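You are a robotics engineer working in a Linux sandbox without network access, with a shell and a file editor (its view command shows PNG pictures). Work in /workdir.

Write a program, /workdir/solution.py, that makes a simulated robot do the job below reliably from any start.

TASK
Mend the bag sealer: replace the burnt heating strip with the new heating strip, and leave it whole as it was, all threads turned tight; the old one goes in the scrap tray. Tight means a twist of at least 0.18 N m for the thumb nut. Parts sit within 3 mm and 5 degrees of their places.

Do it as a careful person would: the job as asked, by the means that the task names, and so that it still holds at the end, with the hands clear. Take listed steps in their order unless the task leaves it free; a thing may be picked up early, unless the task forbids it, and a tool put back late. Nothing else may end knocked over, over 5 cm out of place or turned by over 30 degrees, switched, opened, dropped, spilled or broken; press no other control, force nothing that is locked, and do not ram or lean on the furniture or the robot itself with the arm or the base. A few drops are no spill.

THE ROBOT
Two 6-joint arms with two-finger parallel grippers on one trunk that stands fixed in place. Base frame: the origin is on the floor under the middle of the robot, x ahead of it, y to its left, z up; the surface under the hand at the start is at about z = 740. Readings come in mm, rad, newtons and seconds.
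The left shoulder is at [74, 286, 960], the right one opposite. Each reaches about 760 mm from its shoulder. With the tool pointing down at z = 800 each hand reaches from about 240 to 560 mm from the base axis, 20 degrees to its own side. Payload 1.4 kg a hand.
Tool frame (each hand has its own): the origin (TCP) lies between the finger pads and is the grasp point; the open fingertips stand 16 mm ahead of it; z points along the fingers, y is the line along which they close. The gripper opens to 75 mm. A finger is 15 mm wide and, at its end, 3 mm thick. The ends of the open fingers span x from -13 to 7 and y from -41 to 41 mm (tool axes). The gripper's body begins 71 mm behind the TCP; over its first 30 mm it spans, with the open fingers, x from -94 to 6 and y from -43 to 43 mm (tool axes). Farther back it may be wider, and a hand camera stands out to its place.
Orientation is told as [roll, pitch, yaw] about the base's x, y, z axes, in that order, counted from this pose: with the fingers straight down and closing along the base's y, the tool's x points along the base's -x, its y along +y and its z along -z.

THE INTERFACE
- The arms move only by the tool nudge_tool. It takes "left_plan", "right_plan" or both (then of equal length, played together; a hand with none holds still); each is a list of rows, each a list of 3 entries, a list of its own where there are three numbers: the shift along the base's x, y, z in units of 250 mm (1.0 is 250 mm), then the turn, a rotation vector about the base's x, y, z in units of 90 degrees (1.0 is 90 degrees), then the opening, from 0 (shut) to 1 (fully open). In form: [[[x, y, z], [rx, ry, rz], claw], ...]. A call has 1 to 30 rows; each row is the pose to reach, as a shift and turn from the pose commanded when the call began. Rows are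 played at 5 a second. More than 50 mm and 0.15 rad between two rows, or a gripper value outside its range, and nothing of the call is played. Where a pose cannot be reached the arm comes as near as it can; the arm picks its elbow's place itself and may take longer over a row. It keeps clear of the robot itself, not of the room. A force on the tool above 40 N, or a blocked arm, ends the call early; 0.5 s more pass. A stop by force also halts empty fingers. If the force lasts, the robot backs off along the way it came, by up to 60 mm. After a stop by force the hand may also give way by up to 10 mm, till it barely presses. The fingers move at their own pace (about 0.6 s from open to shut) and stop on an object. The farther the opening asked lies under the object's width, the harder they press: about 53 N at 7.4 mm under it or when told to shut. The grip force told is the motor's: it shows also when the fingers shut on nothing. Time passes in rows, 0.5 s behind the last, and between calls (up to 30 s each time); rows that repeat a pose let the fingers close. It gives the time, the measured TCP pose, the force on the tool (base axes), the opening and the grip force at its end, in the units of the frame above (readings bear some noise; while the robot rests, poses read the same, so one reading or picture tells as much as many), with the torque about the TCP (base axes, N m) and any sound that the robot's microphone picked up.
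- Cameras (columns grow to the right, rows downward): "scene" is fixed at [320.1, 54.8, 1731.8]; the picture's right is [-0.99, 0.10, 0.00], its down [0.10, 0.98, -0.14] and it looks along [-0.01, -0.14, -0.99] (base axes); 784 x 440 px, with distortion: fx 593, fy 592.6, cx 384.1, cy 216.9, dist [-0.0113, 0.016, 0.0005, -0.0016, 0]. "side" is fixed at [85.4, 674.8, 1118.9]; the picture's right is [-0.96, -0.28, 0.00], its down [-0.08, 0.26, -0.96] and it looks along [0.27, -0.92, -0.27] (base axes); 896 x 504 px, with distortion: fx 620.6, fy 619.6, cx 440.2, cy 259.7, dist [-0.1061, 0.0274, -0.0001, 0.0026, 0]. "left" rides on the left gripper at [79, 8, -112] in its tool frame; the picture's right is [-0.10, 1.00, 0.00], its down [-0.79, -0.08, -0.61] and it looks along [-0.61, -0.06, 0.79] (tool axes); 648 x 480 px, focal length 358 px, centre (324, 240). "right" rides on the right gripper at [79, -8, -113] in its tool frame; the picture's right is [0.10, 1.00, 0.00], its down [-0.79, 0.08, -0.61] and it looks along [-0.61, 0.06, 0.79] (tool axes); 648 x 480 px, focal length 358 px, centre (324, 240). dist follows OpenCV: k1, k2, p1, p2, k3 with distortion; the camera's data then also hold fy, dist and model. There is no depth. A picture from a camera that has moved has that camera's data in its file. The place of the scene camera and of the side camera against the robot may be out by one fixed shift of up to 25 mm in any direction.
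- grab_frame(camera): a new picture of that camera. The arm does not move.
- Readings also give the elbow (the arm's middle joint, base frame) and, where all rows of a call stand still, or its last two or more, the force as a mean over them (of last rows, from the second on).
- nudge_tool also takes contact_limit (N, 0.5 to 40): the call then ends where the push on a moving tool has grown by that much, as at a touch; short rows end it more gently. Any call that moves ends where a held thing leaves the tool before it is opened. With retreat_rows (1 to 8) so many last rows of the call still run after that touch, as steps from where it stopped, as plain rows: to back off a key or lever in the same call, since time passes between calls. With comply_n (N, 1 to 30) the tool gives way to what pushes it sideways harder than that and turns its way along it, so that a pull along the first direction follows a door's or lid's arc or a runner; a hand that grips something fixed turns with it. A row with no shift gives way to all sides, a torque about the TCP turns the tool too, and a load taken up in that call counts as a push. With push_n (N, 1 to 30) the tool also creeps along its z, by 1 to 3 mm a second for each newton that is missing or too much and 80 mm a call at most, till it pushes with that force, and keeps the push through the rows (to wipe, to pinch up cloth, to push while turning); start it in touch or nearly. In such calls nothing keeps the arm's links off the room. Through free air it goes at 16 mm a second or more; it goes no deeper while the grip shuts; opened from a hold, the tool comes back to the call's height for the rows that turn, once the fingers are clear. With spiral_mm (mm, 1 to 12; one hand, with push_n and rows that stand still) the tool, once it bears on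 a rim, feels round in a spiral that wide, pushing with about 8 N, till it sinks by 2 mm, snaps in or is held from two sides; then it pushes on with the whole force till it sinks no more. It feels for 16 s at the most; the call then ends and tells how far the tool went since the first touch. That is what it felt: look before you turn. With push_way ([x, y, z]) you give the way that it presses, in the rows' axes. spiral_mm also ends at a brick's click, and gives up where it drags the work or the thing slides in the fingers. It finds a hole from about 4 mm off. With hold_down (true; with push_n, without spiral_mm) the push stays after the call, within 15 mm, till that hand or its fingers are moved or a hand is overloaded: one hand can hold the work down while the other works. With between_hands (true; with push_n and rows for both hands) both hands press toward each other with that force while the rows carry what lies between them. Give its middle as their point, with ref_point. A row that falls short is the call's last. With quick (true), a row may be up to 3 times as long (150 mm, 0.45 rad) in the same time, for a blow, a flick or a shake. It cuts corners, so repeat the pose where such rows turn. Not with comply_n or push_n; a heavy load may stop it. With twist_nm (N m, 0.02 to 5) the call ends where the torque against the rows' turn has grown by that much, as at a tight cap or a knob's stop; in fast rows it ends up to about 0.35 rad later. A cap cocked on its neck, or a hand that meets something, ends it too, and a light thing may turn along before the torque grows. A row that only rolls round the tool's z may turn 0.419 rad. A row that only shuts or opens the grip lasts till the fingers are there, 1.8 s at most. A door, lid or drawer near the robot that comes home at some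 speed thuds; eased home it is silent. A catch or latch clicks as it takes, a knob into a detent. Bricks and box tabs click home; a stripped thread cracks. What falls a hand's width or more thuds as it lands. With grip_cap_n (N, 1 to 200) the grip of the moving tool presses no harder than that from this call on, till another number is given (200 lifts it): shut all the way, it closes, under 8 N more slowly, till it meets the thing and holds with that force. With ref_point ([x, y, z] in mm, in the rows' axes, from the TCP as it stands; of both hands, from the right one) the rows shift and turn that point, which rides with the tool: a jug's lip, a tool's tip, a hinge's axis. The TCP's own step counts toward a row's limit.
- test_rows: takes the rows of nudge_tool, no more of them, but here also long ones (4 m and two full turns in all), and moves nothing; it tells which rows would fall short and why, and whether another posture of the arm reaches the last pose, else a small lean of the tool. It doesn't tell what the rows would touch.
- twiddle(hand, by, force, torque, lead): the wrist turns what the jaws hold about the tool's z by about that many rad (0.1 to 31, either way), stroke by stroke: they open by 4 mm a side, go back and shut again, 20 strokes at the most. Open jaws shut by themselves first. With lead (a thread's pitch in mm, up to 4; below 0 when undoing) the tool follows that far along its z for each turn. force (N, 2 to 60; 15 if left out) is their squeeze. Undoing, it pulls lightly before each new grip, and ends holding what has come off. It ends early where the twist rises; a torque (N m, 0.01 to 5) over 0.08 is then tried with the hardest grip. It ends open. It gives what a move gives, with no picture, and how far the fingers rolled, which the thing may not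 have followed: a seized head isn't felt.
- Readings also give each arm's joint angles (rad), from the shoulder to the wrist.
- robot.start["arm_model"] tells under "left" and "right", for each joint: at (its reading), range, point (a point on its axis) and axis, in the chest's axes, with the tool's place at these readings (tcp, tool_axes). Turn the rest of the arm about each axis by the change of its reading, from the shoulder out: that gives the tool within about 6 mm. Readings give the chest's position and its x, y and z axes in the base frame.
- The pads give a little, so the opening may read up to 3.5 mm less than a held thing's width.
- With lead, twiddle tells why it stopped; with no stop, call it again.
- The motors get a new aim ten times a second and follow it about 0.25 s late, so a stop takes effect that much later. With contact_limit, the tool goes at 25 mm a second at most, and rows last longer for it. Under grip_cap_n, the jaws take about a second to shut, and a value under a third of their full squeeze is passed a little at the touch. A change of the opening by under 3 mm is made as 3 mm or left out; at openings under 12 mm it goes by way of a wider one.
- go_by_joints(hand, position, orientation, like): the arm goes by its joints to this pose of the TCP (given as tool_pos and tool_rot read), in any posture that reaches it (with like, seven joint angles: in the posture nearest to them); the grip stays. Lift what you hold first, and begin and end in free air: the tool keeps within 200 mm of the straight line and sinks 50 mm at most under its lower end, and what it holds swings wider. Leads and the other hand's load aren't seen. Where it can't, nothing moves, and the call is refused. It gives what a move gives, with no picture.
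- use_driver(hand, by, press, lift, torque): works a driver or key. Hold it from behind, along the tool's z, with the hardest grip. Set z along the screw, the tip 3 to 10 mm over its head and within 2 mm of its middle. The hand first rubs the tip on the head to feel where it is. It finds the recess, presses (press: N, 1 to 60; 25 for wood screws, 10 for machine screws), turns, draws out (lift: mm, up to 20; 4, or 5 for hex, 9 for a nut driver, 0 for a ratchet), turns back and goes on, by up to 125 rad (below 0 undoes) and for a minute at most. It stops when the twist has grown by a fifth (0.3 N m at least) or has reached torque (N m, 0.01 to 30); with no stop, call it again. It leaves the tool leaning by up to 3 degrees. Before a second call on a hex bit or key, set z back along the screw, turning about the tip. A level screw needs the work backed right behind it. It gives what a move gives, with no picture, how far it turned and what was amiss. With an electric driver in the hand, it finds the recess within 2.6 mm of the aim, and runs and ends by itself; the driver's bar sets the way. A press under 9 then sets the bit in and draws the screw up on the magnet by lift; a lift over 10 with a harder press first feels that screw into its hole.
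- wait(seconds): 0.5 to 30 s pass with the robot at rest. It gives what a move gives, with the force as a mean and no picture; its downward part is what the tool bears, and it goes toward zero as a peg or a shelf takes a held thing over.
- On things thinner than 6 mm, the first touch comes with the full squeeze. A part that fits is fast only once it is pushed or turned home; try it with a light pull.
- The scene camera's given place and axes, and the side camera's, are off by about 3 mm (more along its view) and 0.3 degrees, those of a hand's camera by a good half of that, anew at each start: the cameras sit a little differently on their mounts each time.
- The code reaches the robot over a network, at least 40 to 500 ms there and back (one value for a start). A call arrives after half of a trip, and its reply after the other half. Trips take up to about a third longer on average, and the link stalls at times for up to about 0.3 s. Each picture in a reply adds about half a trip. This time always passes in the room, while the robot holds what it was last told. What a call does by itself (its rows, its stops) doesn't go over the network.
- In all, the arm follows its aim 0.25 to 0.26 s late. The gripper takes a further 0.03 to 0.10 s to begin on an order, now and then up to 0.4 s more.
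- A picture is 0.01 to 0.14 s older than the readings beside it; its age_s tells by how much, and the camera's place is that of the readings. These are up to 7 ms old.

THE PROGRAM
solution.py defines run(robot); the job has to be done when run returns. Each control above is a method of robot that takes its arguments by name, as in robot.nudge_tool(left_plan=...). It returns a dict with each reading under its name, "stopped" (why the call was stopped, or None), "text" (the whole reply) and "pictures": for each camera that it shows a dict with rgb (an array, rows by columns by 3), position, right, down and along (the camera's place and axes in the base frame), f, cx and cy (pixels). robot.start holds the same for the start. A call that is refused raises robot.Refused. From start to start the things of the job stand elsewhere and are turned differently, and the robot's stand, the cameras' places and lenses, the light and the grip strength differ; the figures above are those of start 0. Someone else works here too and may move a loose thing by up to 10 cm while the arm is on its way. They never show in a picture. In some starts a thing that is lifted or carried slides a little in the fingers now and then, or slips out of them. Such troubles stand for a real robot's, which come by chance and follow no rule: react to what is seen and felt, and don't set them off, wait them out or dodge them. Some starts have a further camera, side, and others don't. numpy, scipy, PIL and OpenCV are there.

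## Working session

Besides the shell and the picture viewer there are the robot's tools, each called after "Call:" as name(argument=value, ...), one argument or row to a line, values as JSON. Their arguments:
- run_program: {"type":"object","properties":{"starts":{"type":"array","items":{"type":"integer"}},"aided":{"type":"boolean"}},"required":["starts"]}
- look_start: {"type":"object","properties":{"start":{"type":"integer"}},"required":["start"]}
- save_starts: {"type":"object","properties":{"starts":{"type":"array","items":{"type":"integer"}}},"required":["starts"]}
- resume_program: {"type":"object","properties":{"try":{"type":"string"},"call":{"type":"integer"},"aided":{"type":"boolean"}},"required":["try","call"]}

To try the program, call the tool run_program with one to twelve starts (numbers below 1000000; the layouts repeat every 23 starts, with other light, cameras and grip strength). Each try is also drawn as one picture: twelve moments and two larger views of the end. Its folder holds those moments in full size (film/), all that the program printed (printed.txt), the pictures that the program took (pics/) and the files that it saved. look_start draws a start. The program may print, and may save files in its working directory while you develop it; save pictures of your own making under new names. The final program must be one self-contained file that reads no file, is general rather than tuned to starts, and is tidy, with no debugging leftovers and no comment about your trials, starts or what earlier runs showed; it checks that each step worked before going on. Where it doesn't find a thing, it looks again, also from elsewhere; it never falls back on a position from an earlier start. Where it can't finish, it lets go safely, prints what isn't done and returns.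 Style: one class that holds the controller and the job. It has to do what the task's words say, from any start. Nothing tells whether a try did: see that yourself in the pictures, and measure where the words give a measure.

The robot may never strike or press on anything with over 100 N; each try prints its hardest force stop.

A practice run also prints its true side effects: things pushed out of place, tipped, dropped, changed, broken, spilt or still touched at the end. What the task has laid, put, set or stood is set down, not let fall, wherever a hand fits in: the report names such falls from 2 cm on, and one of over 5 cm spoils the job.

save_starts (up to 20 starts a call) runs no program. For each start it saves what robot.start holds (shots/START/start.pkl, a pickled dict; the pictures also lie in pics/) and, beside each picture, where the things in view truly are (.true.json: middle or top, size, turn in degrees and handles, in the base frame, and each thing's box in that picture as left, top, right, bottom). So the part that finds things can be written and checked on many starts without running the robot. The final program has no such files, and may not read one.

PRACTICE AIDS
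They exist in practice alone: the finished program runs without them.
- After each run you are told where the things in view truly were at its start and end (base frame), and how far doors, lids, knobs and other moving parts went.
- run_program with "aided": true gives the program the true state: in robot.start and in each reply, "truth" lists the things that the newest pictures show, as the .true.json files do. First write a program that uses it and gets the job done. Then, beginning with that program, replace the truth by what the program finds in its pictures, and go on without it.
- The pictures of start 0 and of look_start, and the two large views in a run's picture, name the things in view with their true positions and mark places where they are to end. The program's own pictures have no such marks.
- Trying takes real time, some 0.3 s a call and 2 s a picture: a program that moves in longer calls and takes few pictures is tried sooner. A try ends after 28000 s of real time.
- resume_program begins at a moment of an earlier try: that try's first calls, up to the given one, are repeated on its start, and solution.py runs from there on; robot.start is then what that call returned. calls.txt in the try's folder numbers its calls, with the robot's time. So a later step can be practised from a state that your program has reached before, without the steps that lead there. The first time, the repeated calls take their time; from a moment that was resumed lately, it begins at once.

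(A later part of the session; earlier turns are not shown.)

```bash
cd /workdir && sed -n 660,1040p src/c_job.py
```

```text
            ways = [flat(pose[:3, 3], yaw + k * DEG) for k in (0, 20, -20, 40, -40, 60, -60, 80, -80, 100, -100)]
        for way in ways:
            room = self.room_at_part(hand, name, way, grip, self.parts[name].opening)
            if room > margin:
                best, margin = way, room
                if room > (12 if self.parts[name].round else 4 if name == "cover" else 8):
                    break
        return best

    def holds(self, name, poses, grips, margin=1.5):
        """Each (hand, grip, pose) by which a part can be held at one of the poses; after setbacks, in another order."""
        first = self.tries // 2 % len(grips)
        for grip in grips[first:] + grips[:first]:
            for hand in ("right", "left") if self.tries < 4 else ("left", "right"):
                ways = (self.way_to_hold(hand, name, pose, grip, margin) for pose in poses)
                way = next((way for way in ways if way is not None), None)
                if way is not None:
                    yield SimpleNamespace(hand=hand, grip=grip, pose=way)

    def bare_table(self):
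        """A grid of places on the table, and how far the table or the spares tray is seen to be bare around each."""
        tops = [top_view(view, TABLE, (390, -65), (240, 540), 5) for view in self.overviews]
        places = tops[0][0]
        bare = np.any([(maps["table"] + maps["green"] > 0.5) & seen for _, maps, seen in tops], axis=0)
        bare = (bare & (places[..., 0] < 565)).astype(np.uint8)
        bare = cv2.morphologyEx(bare, cv2.MORPH_CLOSE, np.ones((3, 3), np.uint8))
        return places, cv2.distanceTransform(bare, cv2.DIST_L2, 3) * 5

    def barred_to(self, name):
        """Where a part isn't put down: by the other things, under the stand, beyond the hinge, in the scrap tray."""
        taken = {other: pose for other, pose in self.reserved.items() if other in self.fitted} | self.lying
        return self.blocks([name])[1:] + BODY + [
            (np.eye(4), (0, -600, 0), (160, 600, 839)),
            (self.sealer(), (-900, -300, -RAIL), (-150, 50, 0)), (self.lying["scrap"], (-160, -55, -4), (160, 55, 12)),
            *[(pose, self.parts[other].hull[0] - 10, self.parts[other].hull[-1] + 10)
              for other, pose in taken.items() if other in PARTS and other != name]]

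    def free_spots(self, name, near):
        """Places on the table or in the spares tray where a part can lie with room around it, the nearest first."""
        thing = self.parts[name]
        places, clear = self.bare_table()
        yaws = [0] if thing.round else yaw_of(self.sealer()) + np.arange(-90, 90, 15) * DEG
        points = places[::3, ::3][clear[::3, ::3] > 20] + thing.depth * UP
        poses = np.repeat([flat((0, 0, 0), yaw) for yaw in yaws], len(points), axis=0)
        poses[:, :3, 3] = np.tile(points, (len(yaws), 1))
        balls = np.tile(thing.balls, (len(poses), 1, 1))
        balls[..., :3] = thing.balls[:, :3] @ poses[:, :3, :3].transpose(0, 2, 1) + poses[:, None, :3, 3]
        cells = (balls[..., 1::-1] - places[0, 0, 1::-1]) / 5
        free = np.minimum(gap(balls, self.barred_to(name)), sample(clear, cells).min(1) - thing.half[1])
        cost = (np.linalg.norm(poses[:, :2, 3] - near[:2, 3], axis=1) + 4 * np.maximum(0, poses[:, 0, 3] - 480)
                - 5 * np.minimum(free, 35) - 60 * abs(poses[:, :3, 0] @ near[:3, 0]))
        if thing.round:    # a nut is hard to get at beside the sealer, under its lever, close by and far out
            cost -= 3 * np.minimum(gap(balls, [(self.sealer(), (-900, -400, -RAIL), (145, 60, 0))]), 90)
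            cost += 3 * np.maximum(0, abs(poses[:, 0, 3] - 360) - 60)
        return (raised(poses[i], self.floor_at(poses[i, :3, 3]) - TABLE) for i in np.argsort(cost) if free[i] > 12)

    def can_get_to(self, name, take):
        """Whether there is a free way from home to above a part that is held like that."""
        above = raised(take.pose @ take.grip, HOVER)
        return self.route(take.hand, self.home(take.hand), above, self.parts[name].opening, None)

    def can_carry(self, name, take, pose):
        """Whether there is a free way from above where a part is taken to above that pose."""
        start, goal = (raised(end @ take.grip, self.hover(name, end)) for end in (take.pose, pose))
        return self.route(take.hand, start, goal, 24, SimpleNamespace(name=name, pose=inv(take.grip), shifts=[0]))

    def takes(self, name, grips):
        """Each (hand, grip, pose) by which a part can be reached and held where it is; if need be, without room."""
        holds = partial(self.holds, name, [self.place_of(name)], grips)
        return (take for take in holds(1.5 if any(holds()) else -3) if self.can_get_to(name, take))

    def way_to_park(self, name, takes, then=None):
        """A free spot and the one of the ways to take the part that can put it there.

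        then: ways to hold it, one of which must be able to take it from that spot.
        """
        def within_reach(spot, hold):
            return all(self.way_to_hold(hold.hand, name, frame(shift) @ spot, hold.grip) is not None
                       for shift in box((-6, 6), (-6, 6), (0,)))

        def spots_for(take, margin):
            for spot in self.free_spots(name, take.pose):
                way = self.way_to_hold(take.hand, name, spot, take.grip, margin)
                if (way is not None and self.room(take.hand, raised(way @ take.grip, 60), 32, self.blocks()) > 20
                        and any(within_reach(spot, hold) for hold in then or [take])):
                    yield SimpleNamespace(hand=take.hand, grip=take.grip, pose=way)

        for margin, some in zip((9, 1.5), tee(takes)):
            for take in some:
                for put in islice(spots_for(take, margin), 8):
                    if self.can_carry(name, take, put.pose) and self.can_get_to(name, put):
                        return take, put.pose
        raise Setback(f"no place to put the {self.parts[name].title} down")

    def ways_to_goal(self, name):
        """The ways to hold a part where it is to end: the burnt strip in the scrap tray, the others on the sealer."""
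        if name in NUTS:
            return [self.plan_turning(name)]
        if name == "old":
            spots = [self.lying["scrap"] @ flat((x, y, self.parts[name].depth), yaw * DEG) for x, y, yaw in SCRAP_SPOTS]
            return list(self.holds(name, spots, self.parts[name].grips[:5]))
        seats, grips = [self.sealer() @ self.parts[name].seat], self.parts[name].grips
        return list(self.holds(name, seats, grips[:3])) or list(self.holds(name, seats, grips[:5], 0))

    def way_to_take(self, name, ends):
        """The first of the given ways to hold a part that can bring it there, and how it is taken then; or None."""
        for end in ends:
            pose = self.way_to_hold(end.hand, name, self.place_of(name), end.grip)
            take = SimpleNamespace(hand=end.hand, grip=end.grip, pose=pose)
            if pose is not None and self.can_get_to(name, take) and self.can_carry(name, take, end.pose):
                return end, take
        return None

    def way_to_move(self, name, then):
        """As way_to_park, by any grip. If need be the cover leaves the sealer for any spot, and is moved on later."""
        try:
            return self.way_to_park(name, self.takes(name, self.parts[name].grips), then)
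        except Setback:
            if then and name == "cover" and name in self.fitted:
                return self.way_to_move(name, None)
            raise

    def way_to_hook(self, name, hands, beyond=0):
        """For a part close along the robot's stand: a hand, its pose behind the part, and how far it can drag it.

        beyond: how much farther out than usual the part may lie.
        """
        thing, pose, blocks = self.parts[name], self.place_of(name), self.blocks([name])[1:]
        if pose[0, 3] + abs(pose[0, 0] * at(thing.grips[0], TIP)[0]) - thing.half[1] > 178 + beyond:
            return None
        balls = np.column_stack([at(pose, thing.balls[:, :3]), thing.balls[:, 3]])
        free = next((far for far in range(70) if gap(balls + (far, 0, 0, 0), blocks) < 2), 70) - 14
        hands = sorted(hands, key=lambda hand: -SIDE[hand] * pose[1, 3], reverse=self.tries > 2)    # the nearer first
        for hand, tilt, lean, side in product(hands, (24, 28, 33, 38, 44, 50), (0, 20), (1, -1)):
            tool = hand_pose(pose[:3, 3] - (thing.half[1] + 8, 0, 3), side * np.pi / 2, lean, side * tilt)
            room = partial(self.room, hand, opening=0, blocks=blocks)
            fars = list(takewhile(lambda far: room(frame((far, 0, 0)) @ tool) > 2, range(free + 1)))
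            if len(fars) > 4 and min(room(frame((x, 0, z)) @ tool) for x, z in ((0, 9), (HOVER, HOVER))) > 2:
                return SimpleNamespace(hand=hand, tool=tool, far=fars[-1])
        return None

    def reserve_spots(self):
        """Keep spots for the cover and, if it has to change hands, the burnt strip: few places suit them."""
        self.reserved = {}
        for name in ("old", "cover"):
            if name in self.fitted and (name == "cover" or not self.way_to_take(name, self.ways_to_goal(name))):
                with suppress(Setback):
                    self.reserved[name] = self.way_to_move(name, self.ways_to_goal(name))[1]

    def turning_range(self, hand, grip, seat, ahead):
        """The lowest and the highest yaw to which a hand can turn a nut at that seat, or None if it can't get there."""
        blocks = self.blocks(PARTS)

        def fits(yaw, heights):
            tool = flat(seat[:3, 3], yaw) @ grip
            return all(self.room(hand, raised(tool, height), 37, blocks) > 6 for height in heights)

        def limit(side):
            yaws = ahead + side * 5 * DEG * np.arange(17)
            return next((yaw for yaw, beyond in zip(yaws, yaws[1:]) if not fits(beyond, (2, 10 + 5 * side))), yaws[-1])

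        return (limit(-1), limit(1)) if fits(ahead, (0, HOVER + THREAD)) else None

    def plan_turning(self, name):
        """The hand, the grip and the range of yaws with which a nut is best turned on its stud."""
        seat, best = self.sealer() @ self.parts[name].seat, None
        for hand in SIDE:
            x, y = seat[:2, 3] - (60, 300 * SIDE[hand])
            ahead = np.arctan2(y, x)
            for rank, grip in enumerate(TURNING_GRIPS):
                low, high = self.turning_range(hand, grip, seat, ahead) or (ahead, ahead)
                score = min(high - low, 2.4) - 0.1 * rank - 0.05 * np.hypot(x, y) / 100
                if high - low > 0.6 and (not best or score > best.score):
                    spare = max(0, high - low - 2.4) / 2
                    best = SimpleNamespace(hand=hand, grip=grip, low=low + spare, high=high - spare, score=score,
                                           pose=flat(seat[:3, 3], ahead))
        if not best:
            raise Setback(f"no hand can turn the {self.parts[name].title}")
        return best

    # ------------------------------------------------------------ taking and putting

    def opening_for(self, name, hand, pose, grip):
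        """The widest opening that has room around a part. On the sealer it is one that can't take hold of the rail."""
        thing, on_rail = self.parts[name], pose[2, 3] > TABLE + RAIL and name not in NUTS
        widest = thing.opening if is_tilted(pose @ grip) else 32 if on_rail else 75
        rooms = {wide: self.room_at_part(hand, name, pose, grip, wide)
                 for wide in thing.opening + np.array([12, 6, 0]) if wide <= widest}
        return next(wide for wide, room in rooms.items() if room > min(9, rooms[thing.opening]) - 0.5)

    def approach(self, name, take):
        """Bring the open fingers around a part, looking first. Returns the part's pose as the hand has it."""
        thing, hand, pose = self.parts[name], take.hand, take.pose
        for _ in range(3):
            opening = self.opening_for(name, hand, pose, take.grip)
            self.travel(hand, raised(pose @ take.grip, HOVER), opening)
            view = self.look(hand)
            if name in self.fitted:
                seen = raised(self.see_sealer(view) @ thing.seat, self.fitted[name])
            else:
                self.last[name] = self.lying.pop(name)
                seen = self.see_part(view, name, pose)
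            turned = 0 if thing.round else wrap(2 * (yaw_of(seen) - yaw_of(pose))) / 2
            slope = 0 if thing.round or abs(seen[2, 0]) < 2.5 * DEG else np.arcsin(seen[2, 0])
            before, pose = pose, sloped(seen[:3, 3], yaw_of(pose) + turned, slope)
            if name not in self.fitted:
                self.lying[name] = pose
            if np.linalg.norm(at(pose @ take.grip, TIP) - at(before @ take.grip, TIP)) < 7 and abs(turned) < 4 * DEG:
                break
        else:
            raise Setback(f"the looks at the {thing.title} don't agree")
        if not thing.round:
            tip = at(pose @ take.grip, TIP)
            pose = raised(pose, at(inv(pose), tip)[2] - at(inv(seen), tip)[2])
        self.settle(hand, raised(pose @ take.grip, thing.depth + 5), 1.8, opening)
        if self.lower(hand, pose @ take.grip) > 3:
            raise Setback(f"the fingers don't get around the {thing.title}")
        return pose

    def drag_out(self, name):
        """Hook the shut fingertips behind a part that lies too close to the robot's stand, and drag it out.

        If that keeps going wrong, a part that can be taken at all is left to a tilted grip.
        """
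        for _ in range(3):
            hook = self.way_to_hook(name, SIDE)
            if not hook or self.tries % 3 == 2 and any(self.takes(name, self.parts[name].grips)):
                break
            hand = hook.hand
            self.set_fingers(hand, 0)
            self.travel(hand, frame((HOVER, 0, HOVER)) @ hook.tool)
            found = self.match_part(self.look(hand), name, self.lying[name], 8)
            if found.share > 0.4:    # a bar shows only its long sides from here
                self.lying[name] = self.rest(name, found.pose)
                hook = self.way_to_hook(name, [hand], 6) or hook
            goal = frame((hook.far, 0, 0)) @ hook.tool
            self.travel(hand, frame((HOVER, 0, HOVER)) @ hook.tool)
            self.settle(hand, frame((3, 0, 9)) @ hook.tool, 1.8)
            self.go(hand, raised(hook.tool, -4), step=3.0, touching=True)
            start = self.tool(hand)
            for ahead in range(2 - hook.far // 2, 24, 3):
                self.go(hand, frame((ahead, 0, -4)) @ goal, step=3.0, touching=True)
                if self.off(hand, goal)[0] < 2 or self.off(hand, start)[2] < -3:    # it is there, or rides up
                    break
            self.go(hand, raised(self.tool(hand), 12), step=4.0, touching=True)
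            self.rise(hand, HOVER, 10.0)
            self.find_things()

    def shut_on(self, thing, hand):
        """Shut the fingers, and tell whether they have stopped at a part's width."""
        self.set_fingers(hand, 0)
        return -5 < self.state[f"{hand}_grip_width"] - 2 * thing.half[1] < 2.5

    def grasp(self, name, hand, pose):
        """Shut the fingers on a part that lies between them at that pose.

        A tilted hand stands on its lower finger, and has to sink as they shut.
        """
        if is_tilted(self.aim(hand)):
            for _ in range(4):
                self.play(hand, [raised(self.aim(hand), -1)] * 2, self.opening[hand] - 3, True)
        if not self.shut_on(self.parts[name], hand):
            if name == "old" and name in self.fitted:    # it may have left the rail inside the cover
                del self.fitted[name]
                self.buried, self.last[name] = True, self.lying["cover"]
            elif self.parts[name] is not PARTS[name] and self.state[f"{hand}_grip_width"] < 3:
                self.searched.append(at(pose, self.parts[name].hull))
            elif name in self.lying:    # they may have turned it over
                self.stray = name
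            raise Setback(f"the fingers missed the {self.parts[name].title}")
        self.hold(name, hand, pose)

    def hold(self, name, hand, pose):
        """Note that the shut fingers hold a part that was at that pose, and have drawn it to their middle."""
        held = inv(self.tool(hand)) @ pose
        if not self.parts[name].round:
            held = frame((0, 0, 0), turn([0, 0, wrap(np.pi - yaw_of(held))])) @ held
        held[1, 3] -= at(held, at(inv(held), TIP) * (0 if self.parts[name].round else (1, 0, 1)))[1]
        self.held = SimpleNamespace(name=name, hand=hand, pose=held, grasped=held, shifts=[0])
        if name == self.stray and self.is_fit(name):
            self.stray, self.searched = None, []

    def lift(self):
        """Lift the held part clear of where it lay."""
        hand, name = self.held.hand, self.held.name
        self.lying[name] = self.place_of(name)
        self.fitted.pop(name, None)
        self.rise(hand, self.hover(name, self.lying[name]), 4.0)
        del self.lying[name]

    def put(self, pose):
        """Set the held part down at a pose."""
        hand, name = self.held.hand, self.held.name
        self.travel(hand, raised(pose @ inv(self.held.pose), HOVER))
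        if self.parts[name] is PARTS[name]:
            self.see_held(self.look(hand))
        goal = pose @ inv(self.held.pose)
        self.go(hand, raised(goal, 14), step=12.0)
        if self.lower(hand, raised(goal, -1)) > (7 if self.parts[name].round else 13) + 2 * self.tries:
            raise Setback(f"something is under the {self.parts[name].title}")
        self.lying[name] = pose
        self.let_go(hand, self.parts[name].opening)

    def let_go(self, hand, opening):
        """Ease the hand, open it and raise it."""
        self.held = None
        self.play(hand, [self.tool(hand)] * 2, None, True)
        self.set_fingers(hand, opening)
        self.rise(hand, HOVER, 10.0)

    def fetch(self, name, ends):
        """Take a part in one of the given ways to hold it at its goal; if need be, by way of a free spot.

        Returns that way.
        """
        way = self.way_to_take(name, ends)
        if ends and not way:
            self.park(name, ends)
            way = self.way_to_take(name, ends)
        if not way:
            raise Setback(f"no hand can bring the {self.parts[name].title} to its place")
        end, take = way
        self.grasp(name, take.hand, self.approach(name, take))
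        self.lift()
        return end

    def park(self, name, then):
        """Move a part to a free spot from which one of those ways to hold it can take it."""
        self.drag_out(name)
        take, spot = self.way_to_move(name, then)
        self.grasp(name, take.hand, self.approach(name, take))
        self.lift()
        self.put(spot)

    # ------------------------------------------------------------ a fallen part

    def is_fit(self, name):
        """Whether a part can go to its place the way it lies; the burnt strip may lie either way up."""
        return self.parts[name] is PARTS[name] or name == "old"

    def uncover(self):
        """Move the cover aside, and look for the burnt strip as for a fallen part."""
        self.park("cover", self.ways_to_goal("cover"))
        self.buried, self.stray = False, "old"
        self.find_things()

    def examine(self, name):
        """Look at the fallen part from close by, to tell just where and in which attitude it lies.

        Returns the way in which a nut's top faces, which its brass insert tells.
        """
        stands = self.holds(name, [raised(self.lying[name], 20)], self.parts[name].grips)
        stand = next((stand for stand in stands if self.can_get_to(name, stand)), None)
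        if stand:
            self.travel(stand.hand, raised(stand.pose @ stand.grip, HOVER), self.parts[name].opening + 12)
            view, fits = self.look(stand.hand), []
            for thing in ATTITUDES[name]:
                self.parts[name] = thing
                found = self.match_part(view, name, self.rest(name, stand.pose), 30)
                fits.append((found.share + 0.3 * (thing is PARTS[name] and found.share > 0.7), thing, found))
            _, self.parts[name], found = max(fits, key=lambda entry: entry[0])
            if found.share > 0.6:
                self.lying[name] = self.rest(name, found.pose)
                brass = colours(view.rgb)["brass"] * shade(view, [at(found.pose, self.parts[name].hull * 0.8)], 0)
                return (view.pose - found.pose)[:3, 3] * (1 if brass.sum() > 15 else -1)
        self.searched.append(at(self.lying[name], self.parts[name].hull))
        raise Setback(f"the {self.parts[name].title} isn't where it seemed to be")

    def way_to_roll(self, name, facing):
        """A way to take a toppled nut and, at a free spot, a leaning pose from which it falls onto its next face."""
        thing, blocks, spots = self.parts[name], self.blocks([name])[1:], list(self.free_spots(name, self.lying[name]))
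        for take in self.takes(name, thing.grips):
            lean = np.arcsin(take.grip[0, 2])
            angle = -75 * DEG * np.sign(lean) if thing.round else 55 * DEG * np.sign(facing @ take.pose[:3, 0])
            if not -36 < (lean + angle) / DEG < 46:
                continue
            height = thing.half[0] * np.sin(abs(angle)) + thing.depth / 2 * (np.cos(angle) - 2)
            for spot, yaw in product(spots[::len(spots) // 60 + 1], np.arange(0, 360, 45) * DEG):
                pose = sloped(spot[:3, 3] + height * UP, yaw, angle) @ frame(thing.depth / 2 * UP)
                if (self.room(take.hand, pose @ take.grip, thing.opening, blocks) > 18
                        and self.can_carry(name, take, pose)):
```

```bash
cd /workdir && sed -n 1040,1302p src/c_job.py; cat src/z_dev.py
```

```text
                        and self.can_carry(name, take, pose)):
                    return SimpleNamespace(take=take, pose=pose, spot=spot)
        return None

    def way_to_pass(self, name):
        """A way to take a toppled bar, and the poses in which the hands hold it together from two of its sides."""
        thing, blocks = self.parts[name], self.blocks([name], True)
        roll = (90 if thing.depth == PARTS[name].depth else 45) * DEG
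        for take, z, x, yaw, lean in product(self.takes(name, thing.grips[:5]),
                                             (900, 950, 1000), (350, 300, 400), (0, 15, -15), (15, 0, 30)):
            sides = {hand: flat((x, 0, z), yaw * DEG) @ frame(axes=turn([-roll * SIDE[hand], 0, 0])) for hand in SIDE}
            pose = sides[OTHER[take.hand]] @ frame(PARTS[name].depth / 2 * UP)
            tools = {take.hand: sides[take.hand] @ frame(thing.depth / 2 * UP) @ take.grip,
                     OTHER[take.hand]: pose @ hand_pose((60, 0, -PARTS[name].depth - 2), 0, lean)}
            left, right = (arm_balls(hand, tools[hand], 50) for hand in SIDE)
            if ((np.linalg.norm(left[:, None, :3] - right[:, :3], axis=-1) - left[:, 3:] - right[:, 3]).min() > 20
                    and all(min(linkage(hand, tool)[2], self.room(hand, tool, 50, blocks)) > 20
                            for hand in SIDE for tool in (tools[hand], tools[hand] @ BACK))):
                return SimpleNamespace(take=take, pose=pose, tools=tools)
        return None

    def pass_over(self, way):
        """Give the held bar to the other hand, which takes it by the face that may be its top."""
        name, giver, taker = self.held.name, self.held.hand, OTHER[self.held.hand]
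        self.travel(giver, way.tools[giver])
        self.settle(giver, way.tools[giver], 3)
        self.travel(taker, way.tools[taker] @ BACK, 50, alone=False)
        self.settle(taker, way.tools[taker], 3)
        taken = self.shut_on(PARTS[name], taker)
        if taken:
            self.parts[name] = PARTS[name]
            self.hold(name, taker, way.pose)
            self.stray = name
        free = giver if taken else taker
        self.set_fingers(free, 50)
        self.go(free, way.tools[free] @ BACK, step=12.0)
        if not taken:
            raise Setback(f"the {taker} hand missed the {PARTS[name].title}")

    def recover(self):
        """Move the fallen part to a free spot, and turn it over on the way if it has toppled."""
        name = self.stray
        self.drag_out(name)
        facing = self.examine(name)
        way = not self.is_fit(name) and (self.way_to_roll(name, facing) if name in NUTS else self.way_to_pass(name))
        if not way:
            level_holds = [SimpleNamespace(hand=hand, grip=self.parts[name].grips[0]) for hand in SIDE]
            return self.park(name, self.ways_to_goal(name) if self.is_fit(name) else level_holds)
        self.grasp(name, way.take.hand, self.approach(name, way.take))
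        self.lift()
        if name in NUTS:
            self.put(way.pose)
            self.lying[name] = way.spot
        else:
            self.pass_over(way)
            self.set_aside()

    # ------------------------------------------------------------ nuts

    def swing(self, plan, point, yaw, opening, pace=0.22, **options):
        """Set the fingers, then turn the hand about a nut's axis to a yaw, by so many radians a row."""
        middle = (plan.low + plan.high) / 2
        now = middle + wrap(yaw_of(self.aim(plan.hand) @ inv(plan.grip)) - middle)
        yaws = np.linspace(now, yaw, int(abs(yaw - now) / pace) + 2)[1:]
        poses = [self.aim(plan.hand)] + [flat(point, each) @ plan.grip for each in [*yaws, yaw]]
        stopped = self.play(plan.hand, poses, opening, opening < 26, quick=pace > 0.14, **options)
        if opening < 26 and self.state[f"{plan.hand}_grip_width"] < 21:
            raise Setback("the fingers missed the nut")
        return stopped

    def comes_off(self, name, hand, pose):
        """Pull lightly at the gripped nut at that pose, and tell whether it has left its stud; it is then held."""
        before, aim = self.tool(hand), self.aim(hand)
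        for pull, rise in ((10, 2.5), (18, 9)):
            self.go(hand, raised(aim, pull), step=2.5, touching=True)
            if -self.off(hand, before)[2] < rise:
                self.go(hand, aim, step=4.0, touching=True)
                return False
        self.hold(name, hand, self.tool(hand) @ inv(before) @ pose)
        del self.fitted[name]
        return True

    def unscrew(self, name):
        """Turn a nut off its stud and put it on the table."""
        plan = self.plan_turning(name)
        hand, thing = plan.hand, self.parts[name]
        self.reserve_spots()
        _, spot = self.way_to_park(name, [plan])
        point = self.approach(name, plan)[:3, 3]
        if self.fitted[name] == THREAD:    # it has fallen back, and jams unless the thread takes it first
            self.swing(plan, point, plan.high, thing.opening)
            self.swing(plan, point, plan.low, 17)
            self.fitted[name] -= lead(plan.high - plan.low)
        for _ in range(60):
            self.swing(plan, point, plan.low, thing.opening)
            rise = min(lead(plan.high - plan.low), THREAD - self.fitted[name])
            self.fitted[name] += rise
            point = point + rise * UP
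            self.swing(plan, point, plan.high, 17)
            if self.fitted[name] > THREAD - 0.4 and self.comes_off(name, hand, flat(point, plan.high)):
                self.go(hand, raised(plan.pose @ plan.grip, HOVER + THREAD))
                return self.put(spot)
        raise Setback(f"the {thing.title} doesn't come off")

    def start_nut(self, name, plan):
        """Set the held nut on its stud and give it a first turn. Returns the middle of its seat."""
        self.travel(plan.hand, raised(plan.pose, HOVER) @ inv(self.held.pose))
        goal = self.onto_stud(self.sight(plan.pose), 0)
        seat = goal[:3, 3] - self.held_off(goal)[0] * (1, 1, 0)
        self.swing(SimpleNamespace(**{**vars(plan), "grip": inv(self.held.pose)}), seat - 2 * UP, plan.low, 0, 0.09)
        self.held, self.fitted[name] = None, THREAD
        return seat

    def moment(self, hand):
        return self.state[f"{hand}_moment"][2]

    def tighten(self, plan, point, twist):
        """Turn the nut on in small steps, till the reading of its twist comes up to that much. Returns the highest."""
        self.swing(plan, point, plan.high, self.parts["front"].opening)
        highest = 0.0
        for yaw in np.arange(plan.high, plan.low, -4 * DEG)[1:16]:
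            self.swing(plan, point, yaw, 17)
            highest = max(highest, self.moment(plan.hand))
            if highest > twist:
                break
        return highest

    def screw_on(self, name):
        """Put a nut back and turn it tight."""
        plan, thing = self.plan_turning(name), self.parts[name]
        if name in self.fitted:
            seat = self.approach(name, plan)[:3, 3] - self.fitted[name] * UP
        else:
            self.fetch(name, [plan])
            seat = self.start_nut(name, plan)
        idle, twist = [], TIGHT
        for stroke in range(80):
            self.swing(plan, seat + self.fitted[name] * UP, plan.high, thing.opening)
            self.fitted[name] = max(0.0, self.fitted[name] - lead(plan.high - plan.low))
            point = seat + self.fitted[name] * UP
            stopped = self.swing(plan, point - (0 if stroke else 5) * UP, plan.low, 17, twist_nm=0.2)
            if stroke == 1 and self.comes_off(name, plan.hand, flat(point, plan.low)):
                raise Setback(f"the thread doesn't take the {thing.title}")
            friction = max(0.0, np.median(idle)) if len(idle) > 2 else 0.05
            if not stopped and self.moment(plan.hand) < friction + 0.2:
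                idle.append(self.moment(plan.hand))
                continue
            reached = self.tighten(plan, point, friction + twist) - friction
            if reached > twist:
                self.let_go(plan.hand, thing.opening)
                self.tight.add(name)
                return
            if reached > 0.18 and not self.fitted[name]:    # the fingers slip on the seated nut
                twist = max(0.24, twist - 0.04)
        raise Setback(f"the {thing.title} doesn't get tight")

    # ------------------------------------------------------------ onto the studs

    def sight(self, goal):
        """Look at the held part and the sealer together. Returns the goal on the sealer as the hand has it."""
        thing, view = self.parts[self.held.name], self.look(self.held.hand)
        if not self.see_held(view):
            self.held.shifts = [0] if thing.round else [-80, 30]    # it needs room for wherever it may have slid
            raise Setback(f"the {thing.title} sits askew in the fingers")
        seat = self.see_sealer(view) @ thing.seat
        yaw = yaw_of(goal) + (0 if thing.round else wrap(2 * (yaw_of(seat) - yaw_of(goal))) / 2)
        return level(seat @ flat((0, 0, 0), yaw - yaw_of(seat)), thing.hole)

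    def held_off(self, goal):
        """From the held part to a goal: the shift of its near hole, and the turn."""
        pose, hole = self.tool(self.held.hand) @ self.held.pose, self.parts[self.held.name].hole
        return at(goal, hole) - at(pose, hole), wrap(yaw_of(goal) - yaw_of(pose))

    def over(self, goal, height, tilt=0.0, yaw=0.0):
        """The held part's pose with its near hole that high over a goal, and its far end lifted and turned."""
        return raised(goal, height) @ hinged(self.parts[self.held.name].hole, tilt, yaw)

    def carry(self, poses, **options):
        """Take the held part through poses."""
        hand, poses = self.held.hand, [pose @ inv(self.held.pose) for pose in poses]
        return self.play(hand, between(self.aim(hand), poses[0], 3.0) + poses[1:] + poses[-1:], **options)

    def onto_stud(self, goal, tilt):
        """Bring the held part's near hole down over its stud. Returns the goal, seen anew.

        The aim is corrected on the way down, as the joints' friction then stays the same. A part that
        bears on the stud sticks there, so after a miss it is lifted and aimed a little aside.
        """
        thing = self.parts[self.held.name]
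        look = (lambda pose: pose) if thing.round else self.sight
        for attempt in range(18):
            aside = frame(0.75 * np.sqrt(max(0, attempt - 1)) * turn([0, 0, 2.4 * attempt])[:, 0])
            for height in (13, 9, 6, 3)[bool(attempt):]:
                self.carry([aside @ self.over(goal, thing.catch + height, tilt)])
                goal = look(goal) if height == 9 else goal
            if np.linalg.norm(self.held_off(aside @ goal)[0][:2]) < 1.3 or attempt % 3 == 2:
                self.carry([aside @ self.over(goal, thing.catch - 7, tilt)], touching=True)
                if -self.held_off(goal)[0][2] < thing.catch - 1:
                    self.carry([self.over(goal, thing.catch - SINK, tilt)], touching=True)
                    goal = look(goal)
                    off = self.held_off(goal)[0]
                    if -off[2] < thing.catch - (2.5 if thing.round else 5.5) and np.linalg.norm(off[:2]) < 4:
                        return goal
            self.carry([self.over(goal, thing.catch + 18, tilt)], touching=True)
            goal = self.sight(goal) if thing.round else goal
        raise Setback(f"the {thing.title} doesn't go onto its stud")

    def onto_studs(self, goal):
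        """Set the held bar on the studs: the near hole first, then, once it is in line, the far one.

        Returns the goal, seen anew.
        """
        tilt, height, trim = 5 * DEG, self.parts[self.held.name].catch - SINK, 0.0
        goal = self.onto_stud(self.sight(goal), tilt)
        for _ in range(6):
            astray = self.held_off(goal)[1]
            if abs(astray) < 0.2 * DEG:
                break
            trim += 0.8 * astray
            self.carry([self.over(goal, height, tilt, trim)], touching=True)
            goal = self.sight(goal)
        lowering = [self.over(goal, height, each, trim) for each in np.linspace(tilt, 0.5 * DEG, 6)]
        feeling = [self.over(goal, height, (0.5 - 2.5 * k) * DEG, (2 - k) * DEG * np.sin(3 * np.pi * k))
                   for k in np.linspace(0, 1, 19)[1:]]
        self.carry(lowering + feeling, touching=True)
        self.carry([self.over(goal, -3, -0.5 * DEG)], touching=True)
        return self.sight(goal)

    def is_seated(self, seat, pose):
        """Whether both holes of a bar at that pose are down on the studs."""
        holes = box((-STUD_X, STUD_X), (0,), (0,))
        off = at(inv(seat) @ pose, holes) - holes
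        return abs(off[:, :2]).max() < 4 and off[:, 2].max() < 5

    def check_seat(self, name, pose):
        """From its far end, see that a bar lies flat at that pose, in doubt from a second side too."""
        thing = self.parts[name]
        for swing in (0, 30):
            view = self.look_at("front" if pose[:3, 0] @ self.sealer()[:3, 0] > 0 else "rear", swing=swing)
            seat = aligned(self.see_sealer(view) @ thing.seat, pose)
            guesses = [seat @ hinged(thing.hole, tilt, 0) for tilt in (0, thing.catch / 2 / STUD_X)]
            found = max((locate(view, thing.model, guess, (1, 1, 1, 0.5, 2, 3), thing.hole, 2, 4) for guess in guesses),
                        key=lambda found: found.share)
            if found.share > 0.55 and self.is_seated(seat, found.pose):
                return
            if found.share > 0.8:
                break
        del self.fitted[name]
        self.lying[name], self.stray = found.pose, name
        raise Setback(f"the {thing.title} isn't down on both studs")

    def install(self, name):
        """Put a bar onto the studs."""
        end = self.fetch(name, self.ways_to_goal(name))
        for _ in range(3):
            self.travel(end.hand, raised(end.pose, OVER_STUDS) @ inv(self.held.pose))
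            goal = self.onto_studs(end.pose)
            if self.is_seated(goal, self.tool(end.hand) @ self.held.pose):
                self.fitted[name] = 0.0
                self.let_go(end.hand, self.parts[name].opening)
                return self.check_seat(name, goal)
            self.rise(end.hand, OVER_STUDS, 4.0)
        raise Setback(f"the {self.parts[name].title} doesn't go down on both studs")


# ================= DEV ONLY =================
import pickle as _pk, time as _tm, functools as _ft, os as _os, traceback as _tb
_log = open('log.txt', 'w'); _n = [0]; _M = [None]
np.set_printoptions(suppress=True, linewidth=200)
def L(*a):
    m = _M[0]
    print('%6.1f #%d' % (m.state['time'] if m else 0, _n[0]), *[np.round(x, 2) if isinstance(x, (np.ndarray, float, np.floating)) else x for x in a], file=_log, flush=True)
def pp(T): return '%s %s' % (T[:3, 3].round(1), (Rotation.from_matrix(T[:3, :3]).as_euler('xyz') / DEG).round(1))
def tw(T): return (twist(T) / (1, 1, 1, DEG, DEG, DEG)).round(2)
class _Rb:
    def __init__(s, r): s._r = r; s.start = r.start; s.Refused = r.Refused; s.truth = s.truth0 = None
    def __getattr__(s, k):
        f = getattr(s._r, k)
        def g(**kw):
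            _n[0] += 1; o = f(**kw)
            if o.get('truth'): s.truth = o['truth']
            if o.get('truth') and kw.get('camera') == 'scene': s.truth0 = o['truth']
            if 'time' in o and k != 'grab_frame':
                h = 'left' if 'left_plan' in kw or kw.get('hand') == 'left' else 'right'
                ex = [l[:200] for l in o['text'].split('\n') if not l.startswith(('left_', 'right_', 'chest', 'time', 'left joints', 'right joints'))]
                rows = kw.get(h + '_plan', [[[0] * 3, [0] * 3, 0]])
                print('%6.1f #%d   %s %s n%d d%s r%s %s -> %s F%s M%s w%.1f %.0fN %s' % (o['time'], _n[0], k[:5], h[0], len(rows), (np.array(rows[-1][0]) * 250).round(1), (np.array(rows[-1][1]) * 90).round(1),
                      {a: b for a, b in kw.items() if 'plan' not in a} or '', o[h + '_tool_pos'], o[h + '_force'], o[h + '_moment'], o[h + '_grip_width'], o[h + '_finger_force'], ex or ''), file=_log, flush=True)
            return o
        return g
_locate = locate; _k = [0]
def locate(view, model, guess, spread, about=(0, 0, 0), span=0, swing=0):
    f = _locate(view, model, guess, spread, about, span, swing); _k[0] += 1
    e = lay_out(view, model, f.pose); o, sh = find_edges(view, e, 2); f.pixels = e.pixels; f.shown = e.free & ~covered(view.blind, e.pixels[None])[0]; f.good = (sh > 4) & (abs(o) < 0.9)
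    f.change = twist(frame(np.negative(about)) @ inv(guess) @ f.pose @ frame(about))
    L('  locate', _k[0], model.__qualname__.split('.')[0], 'span', span, 'share', f.share, 'vis', f.visible, 'chg', f.change / (1, 1, 1, DEG, DEG, DEG), 'sd', np.sqrt(np.diag(f.doubt)) / (1, 1, 1, DEG, DEG, DEG))
    im = np.clip(view.rgb[..., ::-1] * 1.1, 0, 255).astype('u1'); im[view.blind > 0, 2] = np.maximum(im[view.blind > 0, 2], 70)
    for p, g, s in zip(f.pixels, f.good, f.shown):
        if s: cv2.circle(im, (int(p[0] * 16), int(p[1] * 16)), 8, (0, 255, 0) if g else (0, 0, 255), -1, cv2.LINE_AA, 4)
    cv2.imwrite('fit%03d.jpg' % _k[0], im)
    return f
def _wrap(name):
    f = getattr(Mender, name)
    @_ft.wraps(f)
    def g(self, *a, **kw):
        if not name.startswith('see'): L('>', name, *[x for x in a if isinstance(x, str)])
        t = _tm.process_time()
        try: r = f(self, *a, **kw)
        except Setback as e:
            if not hasattr(e, 'seen'): L('!! SETBACK', name, e); e.seen = 1
            raise
        if name == 'see_sealer' and 0: L('   belief', self.belief[:12] / DEG, self.belief[12:] / (1, 1, DEG), 'resid', tw(inv(self.sealer()) @ r))
        if name == 'examine': L('   EXAMINED', a[0], self.parts[a[0]].half, self.parts[a[0]].depth, 'upright' * (self.parts[a[0]] is PARTS[a[0]]), pp(self.lying[a[0]]))
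        if name == 'way_to_roll': L('   roll', r and (r.take.hand, pp(r.take.pose @ r.take.grip), pp(r.pose)), 'cpu', _tm.process_time() - t)
        if name == 'way_to_pass': L('   pass', r and (r.take.hand, pp(r.take.pose @ r.take.grip), pp(r.pose), [pp(x) for x in r.tools.values()]), 'cpu', _tm.process_time() - t)
        if name == 'way_to_hook' and r: L('   DRAG', r.hand, pp(self.lying[a[0]]), pp(r.tool), r.far)
        if name == 'see_held': L('   held', pp(self.held.pose))
        if name == 'plan_turning': L('   plan', r.hand, 'lean', np.arccos(-r.grip[2, 2]) / DEG, r.low / DEG, r.high / DEG)
        if name == 'way_to_park': L('   spot', r[0].hand, pp(r[1]), 'cpu', _tm.process_time() - t)
        if name == 'find_things': L('   shift', tw(self.correction), 'mount', self.mount['left'], self.mount['right'], {k: pp(v) for k, v in self.lying.items()})
        if name == 'find_things' and self.stray: L('   STRAY', self.stray, self.parts[self.stray].half, pp(self.lying[self.stray]), 'truth', [(t.get('name'), t.get('centre'), t.get('yaw'), t.get('tilt')) for t in (self.robot.truth0 or []) if any(w in t.get('name', '') for w in ('strip', 'nut'))])
        if name in _CK:
            self._t = self.state['time']; self._att = {k: [a is v for a in ATTITUDES[k]].index(True) for k, v in self.parts.items()}; _pk.dump({k: v for k, v in vars(self).items() if k not in ('robot', 'state', 'parts')}, open('ck%d.pkl' % _n[0], 'wb')); L('CHECKPOINT', name, _n[0])
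        return r
    setattr(Mender, name, g)
_CK = ('survey', 'unscrew', 'put', 'install', 'screw_on', 'lift', 'start_nut', 'regroup', 'recover')
for _x in _CK + ('drag_out', 'way_to_hook', 'see_sealer', 'see_held', 'plan_turning', 'way_to_park', 'approach', 'park', 'fetch', 'regroup', 'tighten', 'onto_stud', 'check_seat', 'find_things', 'set_aside', 'examine', 'way_to_roll', 'way_to_pass', 'pass_over'):
    if hasattr(Mender, _x): _wrap(_x)
import sys as _sys
_held_off = Mender.held_off
def _held_off2(self, goal):
    r = _held_off(self, goal); fr = _sys._getframe(1)
    src = _SRC[fr.f_lineno - 1] if _SRC else ''
    tag = 'above' if 'aside @ goal' in src else 'peck' if 'catch - 1' in src else 'down' if 'off = ' in src else 'astray' if 'astray' in src else fr.f_code.co_name
    L('   ' + tag, fr.f_locals.get('attempt', ''), r[0], r[1] / DEG); return r
Mender.held_off = _held_off2
try: _SRC = open(_held_off.__code__.co_filename).read().split('\n')
except Exception: _SRC = None
_is_seated = Mender.is_seated
def _is_seated2(self, seat, pose):
    holes = box((-STUD_X, STUD_X), (0,), (0,)); L('   seated', *(at(inv(seat) @ pose, holes) - holes)); return _is_seated(self, seat, pose)
Mender.is_seated = _is_seated2
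_DROP = dict(p=0.0, left=None, seen=None, n=0, most=3, rng=None, rows=(3, 36), only=None)
_play = Mender.play
def _play2(self, hand, poses, openings=None, touching=False, **options):
    D = _DROP
    if D['p'] and self.held and self.held.hand == hand and not touching:
        if D['rng'] is None: D['rng'] = np.random.default_rng(int(abs(np.sum(self.robot.start['left_tool_pos']) * 10 + np.sum(self.robot.start['right_force']) * 1000)) + D.get('seed', 0))
        if D['seen'] is not self.held:
            D['seen'] = self.held
            ok = D['n'] < D['most'] and not D.get('just') and D['rng'].random() < D['p'] and (not D['only'] or self.held.name in D['only'])
            D['left'] = int(D['rng'].integers(*D['rows'])) if ok else None; D['just'] = False
        if D['left'] is not None:
            if D['left'] < len(poses) - 1:
                k = D['left']; D['left'] = None; D['n'] += 1; D['just'] = True
                w = self.state[hand + '_grip_width']; poses = poses[:k + 2]
                L('DROP', self.held.name, 'row', k, pp(poses[k] @ self.held.pose))
                _play(self, hand, poses, [0] * k + [w + 7] * (len(poses) - k), touching, **options)
                self.go(hand, raised(self.aim(hand), 0), touching=True)
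                self.last[self.held.name] = self.tool(hand) @ self.held.pose; self.stray, self.held = self.held.name, None; self.lying.pop(self.stray, None)
                raise Setback('DROPPED the ' + self.stray)
            D['left'] = max(0, D['left'] - len(poses))
    return _play(self, hand, poses, openings, touching, **options)
Mender.play = _play2
_RESUME = None; _TODO = None
def run(robot):
    r = _Rb(robot)
    if _RESUME:
        import glob
        def dist(f):
            d = _pk.load(open(f, 'rb'))
            return sum(np.linalg.norm(d['sent'][h][:3, 3] - robot.start[h + '_tool_pos']) for h in SIDE) + (abs(d['_t'] - robot.start['time']) * 10 if '_t' in d else 0)
        f = min([f for pat in _RESUME for f in glob.glob('/workdir/runs/' + pat + '.pkl')], key=dist); print('resume', f[14:], round(dist(f), 1))
        m = Mender.__new__(Mender); m.__dict__.update(_pk.load(open(f, 'rb'))); m.robot, m.state = r, robot.start; [m.__dict__.setdefault(k, v) for k, v in dict(last={}, buried=False, searched=[], correction=frame(m.__dict__.get('shift', (0, 0, 0))), anchor=m.sealer()).items()]; m.parts = {k: ATTITUDES[k][m.__dict__.get('_att', {}).get(k, 0)] for k in PARTS}; _n[0] = int(f.split('ck')[-1][:-4])
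    else: m = Mender(r)
    _M[0] = m
    try: (_TODO or Mender.run)(m)
    except Exception as e:
        _tb.print_exc(file=_log); _log.flush(); print('EXC', repr(e)[:300])
    print('cpu %.0f' % _tm.process_time())
def _after_slip(m, name=None, most=9):
    m.sent = {h: m.reading(h) for h in SIDE}
    name = name or m.stray or (m.held and m.held.name) or next(n for n in NUTS if n in m.fitted)
    if m.held: m.last[name] = m.tool(m.held.hand) @ m.held.pose
    m.held = None; m.stray = name; m.lying.pop(name, None); m.fitted.pop(name, None); m.tries = 1; trouble = True
    for _ in range(most):
        try:
            if trouble: m.regroup()
            if not m.stray: break
            m.recover(); trouble, m.tries = None, 0
            if not m.stray: break
        except Setback as e:
            trouble = e; m.tries += 1; print('Setback', e)
            if m.tries > 2: break
    print('stray' if m.stray else 'recovered', name)

def _topple(m, name, att):
    """turn an upright loose part over on purpose"""
    m.sent = {h: m.reading(h) for h in SIDE}
    orig = PARTS[name]; PARTS[name] = ATTITUDES[name][att]; m.parts[name] = orig; m.stray = name
    way = m.way_to_pass(name)
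    m.grasp(name, way.take.hand, m.approach(name, way.take)); m.lift(); m.pass_over(way); m.set_aside()
    PARTS[name] = orig; m.last[name] = m.lying[name]; m.go_home()

def _topple_nut(m, name, att):
    m.sent = {h: m.reading(h) for h in SIDE}; m.stray = name
    for k in range(att):
        if k: facing = -m.examine(name)
        else: facing = None; m.parts[name] = ATTITUDES[name][2]
        way = m.way_to_roll(name, facing)
        m.grasp(name, way.take.hand, m.approach(name, way.take)); m.lift(); m.put(way.pose); m.lying[name] = way.spot
    m.last[name] = m.lying[name]; m.go_home()
def _series(m, cases):
    for name, att in cases:
        L('=== CASE', name, att)
        try: (_topple_nut if name in NUTS else _topple)(m, name, att)
        except Setback as e: print('toppling failed', e)
        L('=== TOPPLED'); t = m.state['time']; _after_slip(m, name, 6); print(name, att, 'took', round(m.state['time'] - t))
        if m.stray: break
```

```bash
cd /workdir && wc -l runs/088_start227/log.txt && grep -n "Setback\|recover\|examine\|way_to_roll\|put \|lower" runs/088_start227/log.txt | cut -c1-220 | head -90
```

```text
3130 runs/088_start227/log.txt
81: 776.5 #380 > recover
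84: 776.5 #380 > examine rear
95: 788.2 #383 > way_to_roll rear
113: 805.7 #391 !! SETBACK put the rear nut slipped out of the fingers
205: 848.4 #422 > recover
208: 848.4 #422 > examine rear
219: 854.8 #425 > way_to_roll rear
323: 908.2 #462 > recover
326: 908.2 #462 > examine rear
337: 914.8 #465 > way_to_roll rear
442: 968.6 #502 > recover
445: 968.6 #502 > examine rear
456: 975.4 #505 > way_to_roll rear
560:1025.9 #542 > recover
563:1025.9 #542 > examine rear
574:1032.3 #545 > way_to_roll rear
678:1085.9 #582 > recover
681:1085.9 #582 > examine rear
692:1092.2 #585 > way_to_roll rear
712:1113.7 #599 CHECKPOINT put 599
713:1113.7 #599 CHECKPOINT recover 599
714:1113.7 #599 > recover
717:1113.7 #599 > examine rear
727:1119.8 #601 > way_to_roll rear
752:1145.0 #616 CHECKPOINT put 616
753:1145.0 #616 CHECKPOINT recover 616
754:1145.0 #616 > recover
757:1145.0 #616 > examine rear
767:1148.8 #618 > way_to_roll rear
861:1179.9 #633 > recover
864:1179.9 #633 > examine rear
874:1192.2 #635 > way_to_roll rear
978:1254.2 #673 > recover
981:1254.2 #673 > examine rear
992:1260.8 #676 > way_to_roll rear
1096:1323.2 #714 > recover
1099:1323.2 #714 > examine rear
1110:1329.8 #717 > way_to_roll rear
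1214:1391.2 #755 > recover
1217:1391.2 #755 > examine rear
1228:1397.9 #758 > way_to_roll rear
1333:1460.1 #796 > recover
1336:1460.1 #796 > examine rear
1348:1467.7 #800 > way_to_roll rear
1452:1527.9 #838 > recover
1455:1527.9 #838 > examine rear
1466:1534.5 #841 > way_to_roll rear
1486:1556.0 #855 CHECKPOINT put 855
1487:1556.0 #855 CHECKPOINT recover 855
1488:1556.0 #855 > recover
1491:1556.0 #855 > examine rear
1501:1560.6 #857 > way_to_roll rear
1526:1589.8 #872 CHECKPOINT put 872
1527:1589.8 #872 CHECKPOINT recover 872
1528:1589.8 #872 > recover
1531:1589.8 #872 > examine rear
1542:1598.9 #875 > way_to_roll rear
1633:1616.5 #888 > recover
1636:1616.5 #888 > examine rear
1647:1629.2 #891 > way_to_roll rear
1750:1679.7 #928 > recover
1753:1679.7 #928 > examine rear
1764:1686.1 #931 > way_to_roll rear
1868:1736.5 #968 > recover
1871:1736.5 #968 > examine rear
1882:1742.9 #971 > way_to_roll rear
1984:1793.7 #1008 > recover
1987:1793.7 #1008 > examine rear
1998:1800.0 #1011 > way_to_roll rear
2099:1851.7 #1048 > recover
2102:1851.7 #1048 > examine rear
2113:1858.1 #1051 > way_to_roll rear
2218:1910.9 #1088 > recover
2221:1910.9 #1088 > examine rear
2232:1917.3 #1091 > way_to_roll rear
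2252:1938.8 #1105 CHECKPOINT put 1105
2253:1938.8 #1105 CHECKPOINT recover 1105
2254:1938.8 #1105 > recover
2257:1938.8 #1105 > examine rear
2267:1942.3 #1107 > way_to_roll rear
2292:1975.5 #1122 CHECKPOINT put 1122
2293:1975.5 #1122 CHECKPOINT recover 1122
2294:1975.5 #1122 > recover
2297:1975.5 #1122 > examine rear
2307:1982.7 #1124 > way_to_roll rear
2399:2005.4 #1138 > recover
2402:2005.4 #1138 > examine rear
2412:2018.1 #1140 > way_to_roll rear
2516:2071.8 #1177 > recover
2519:2071.8 #1177 > examine rear
```

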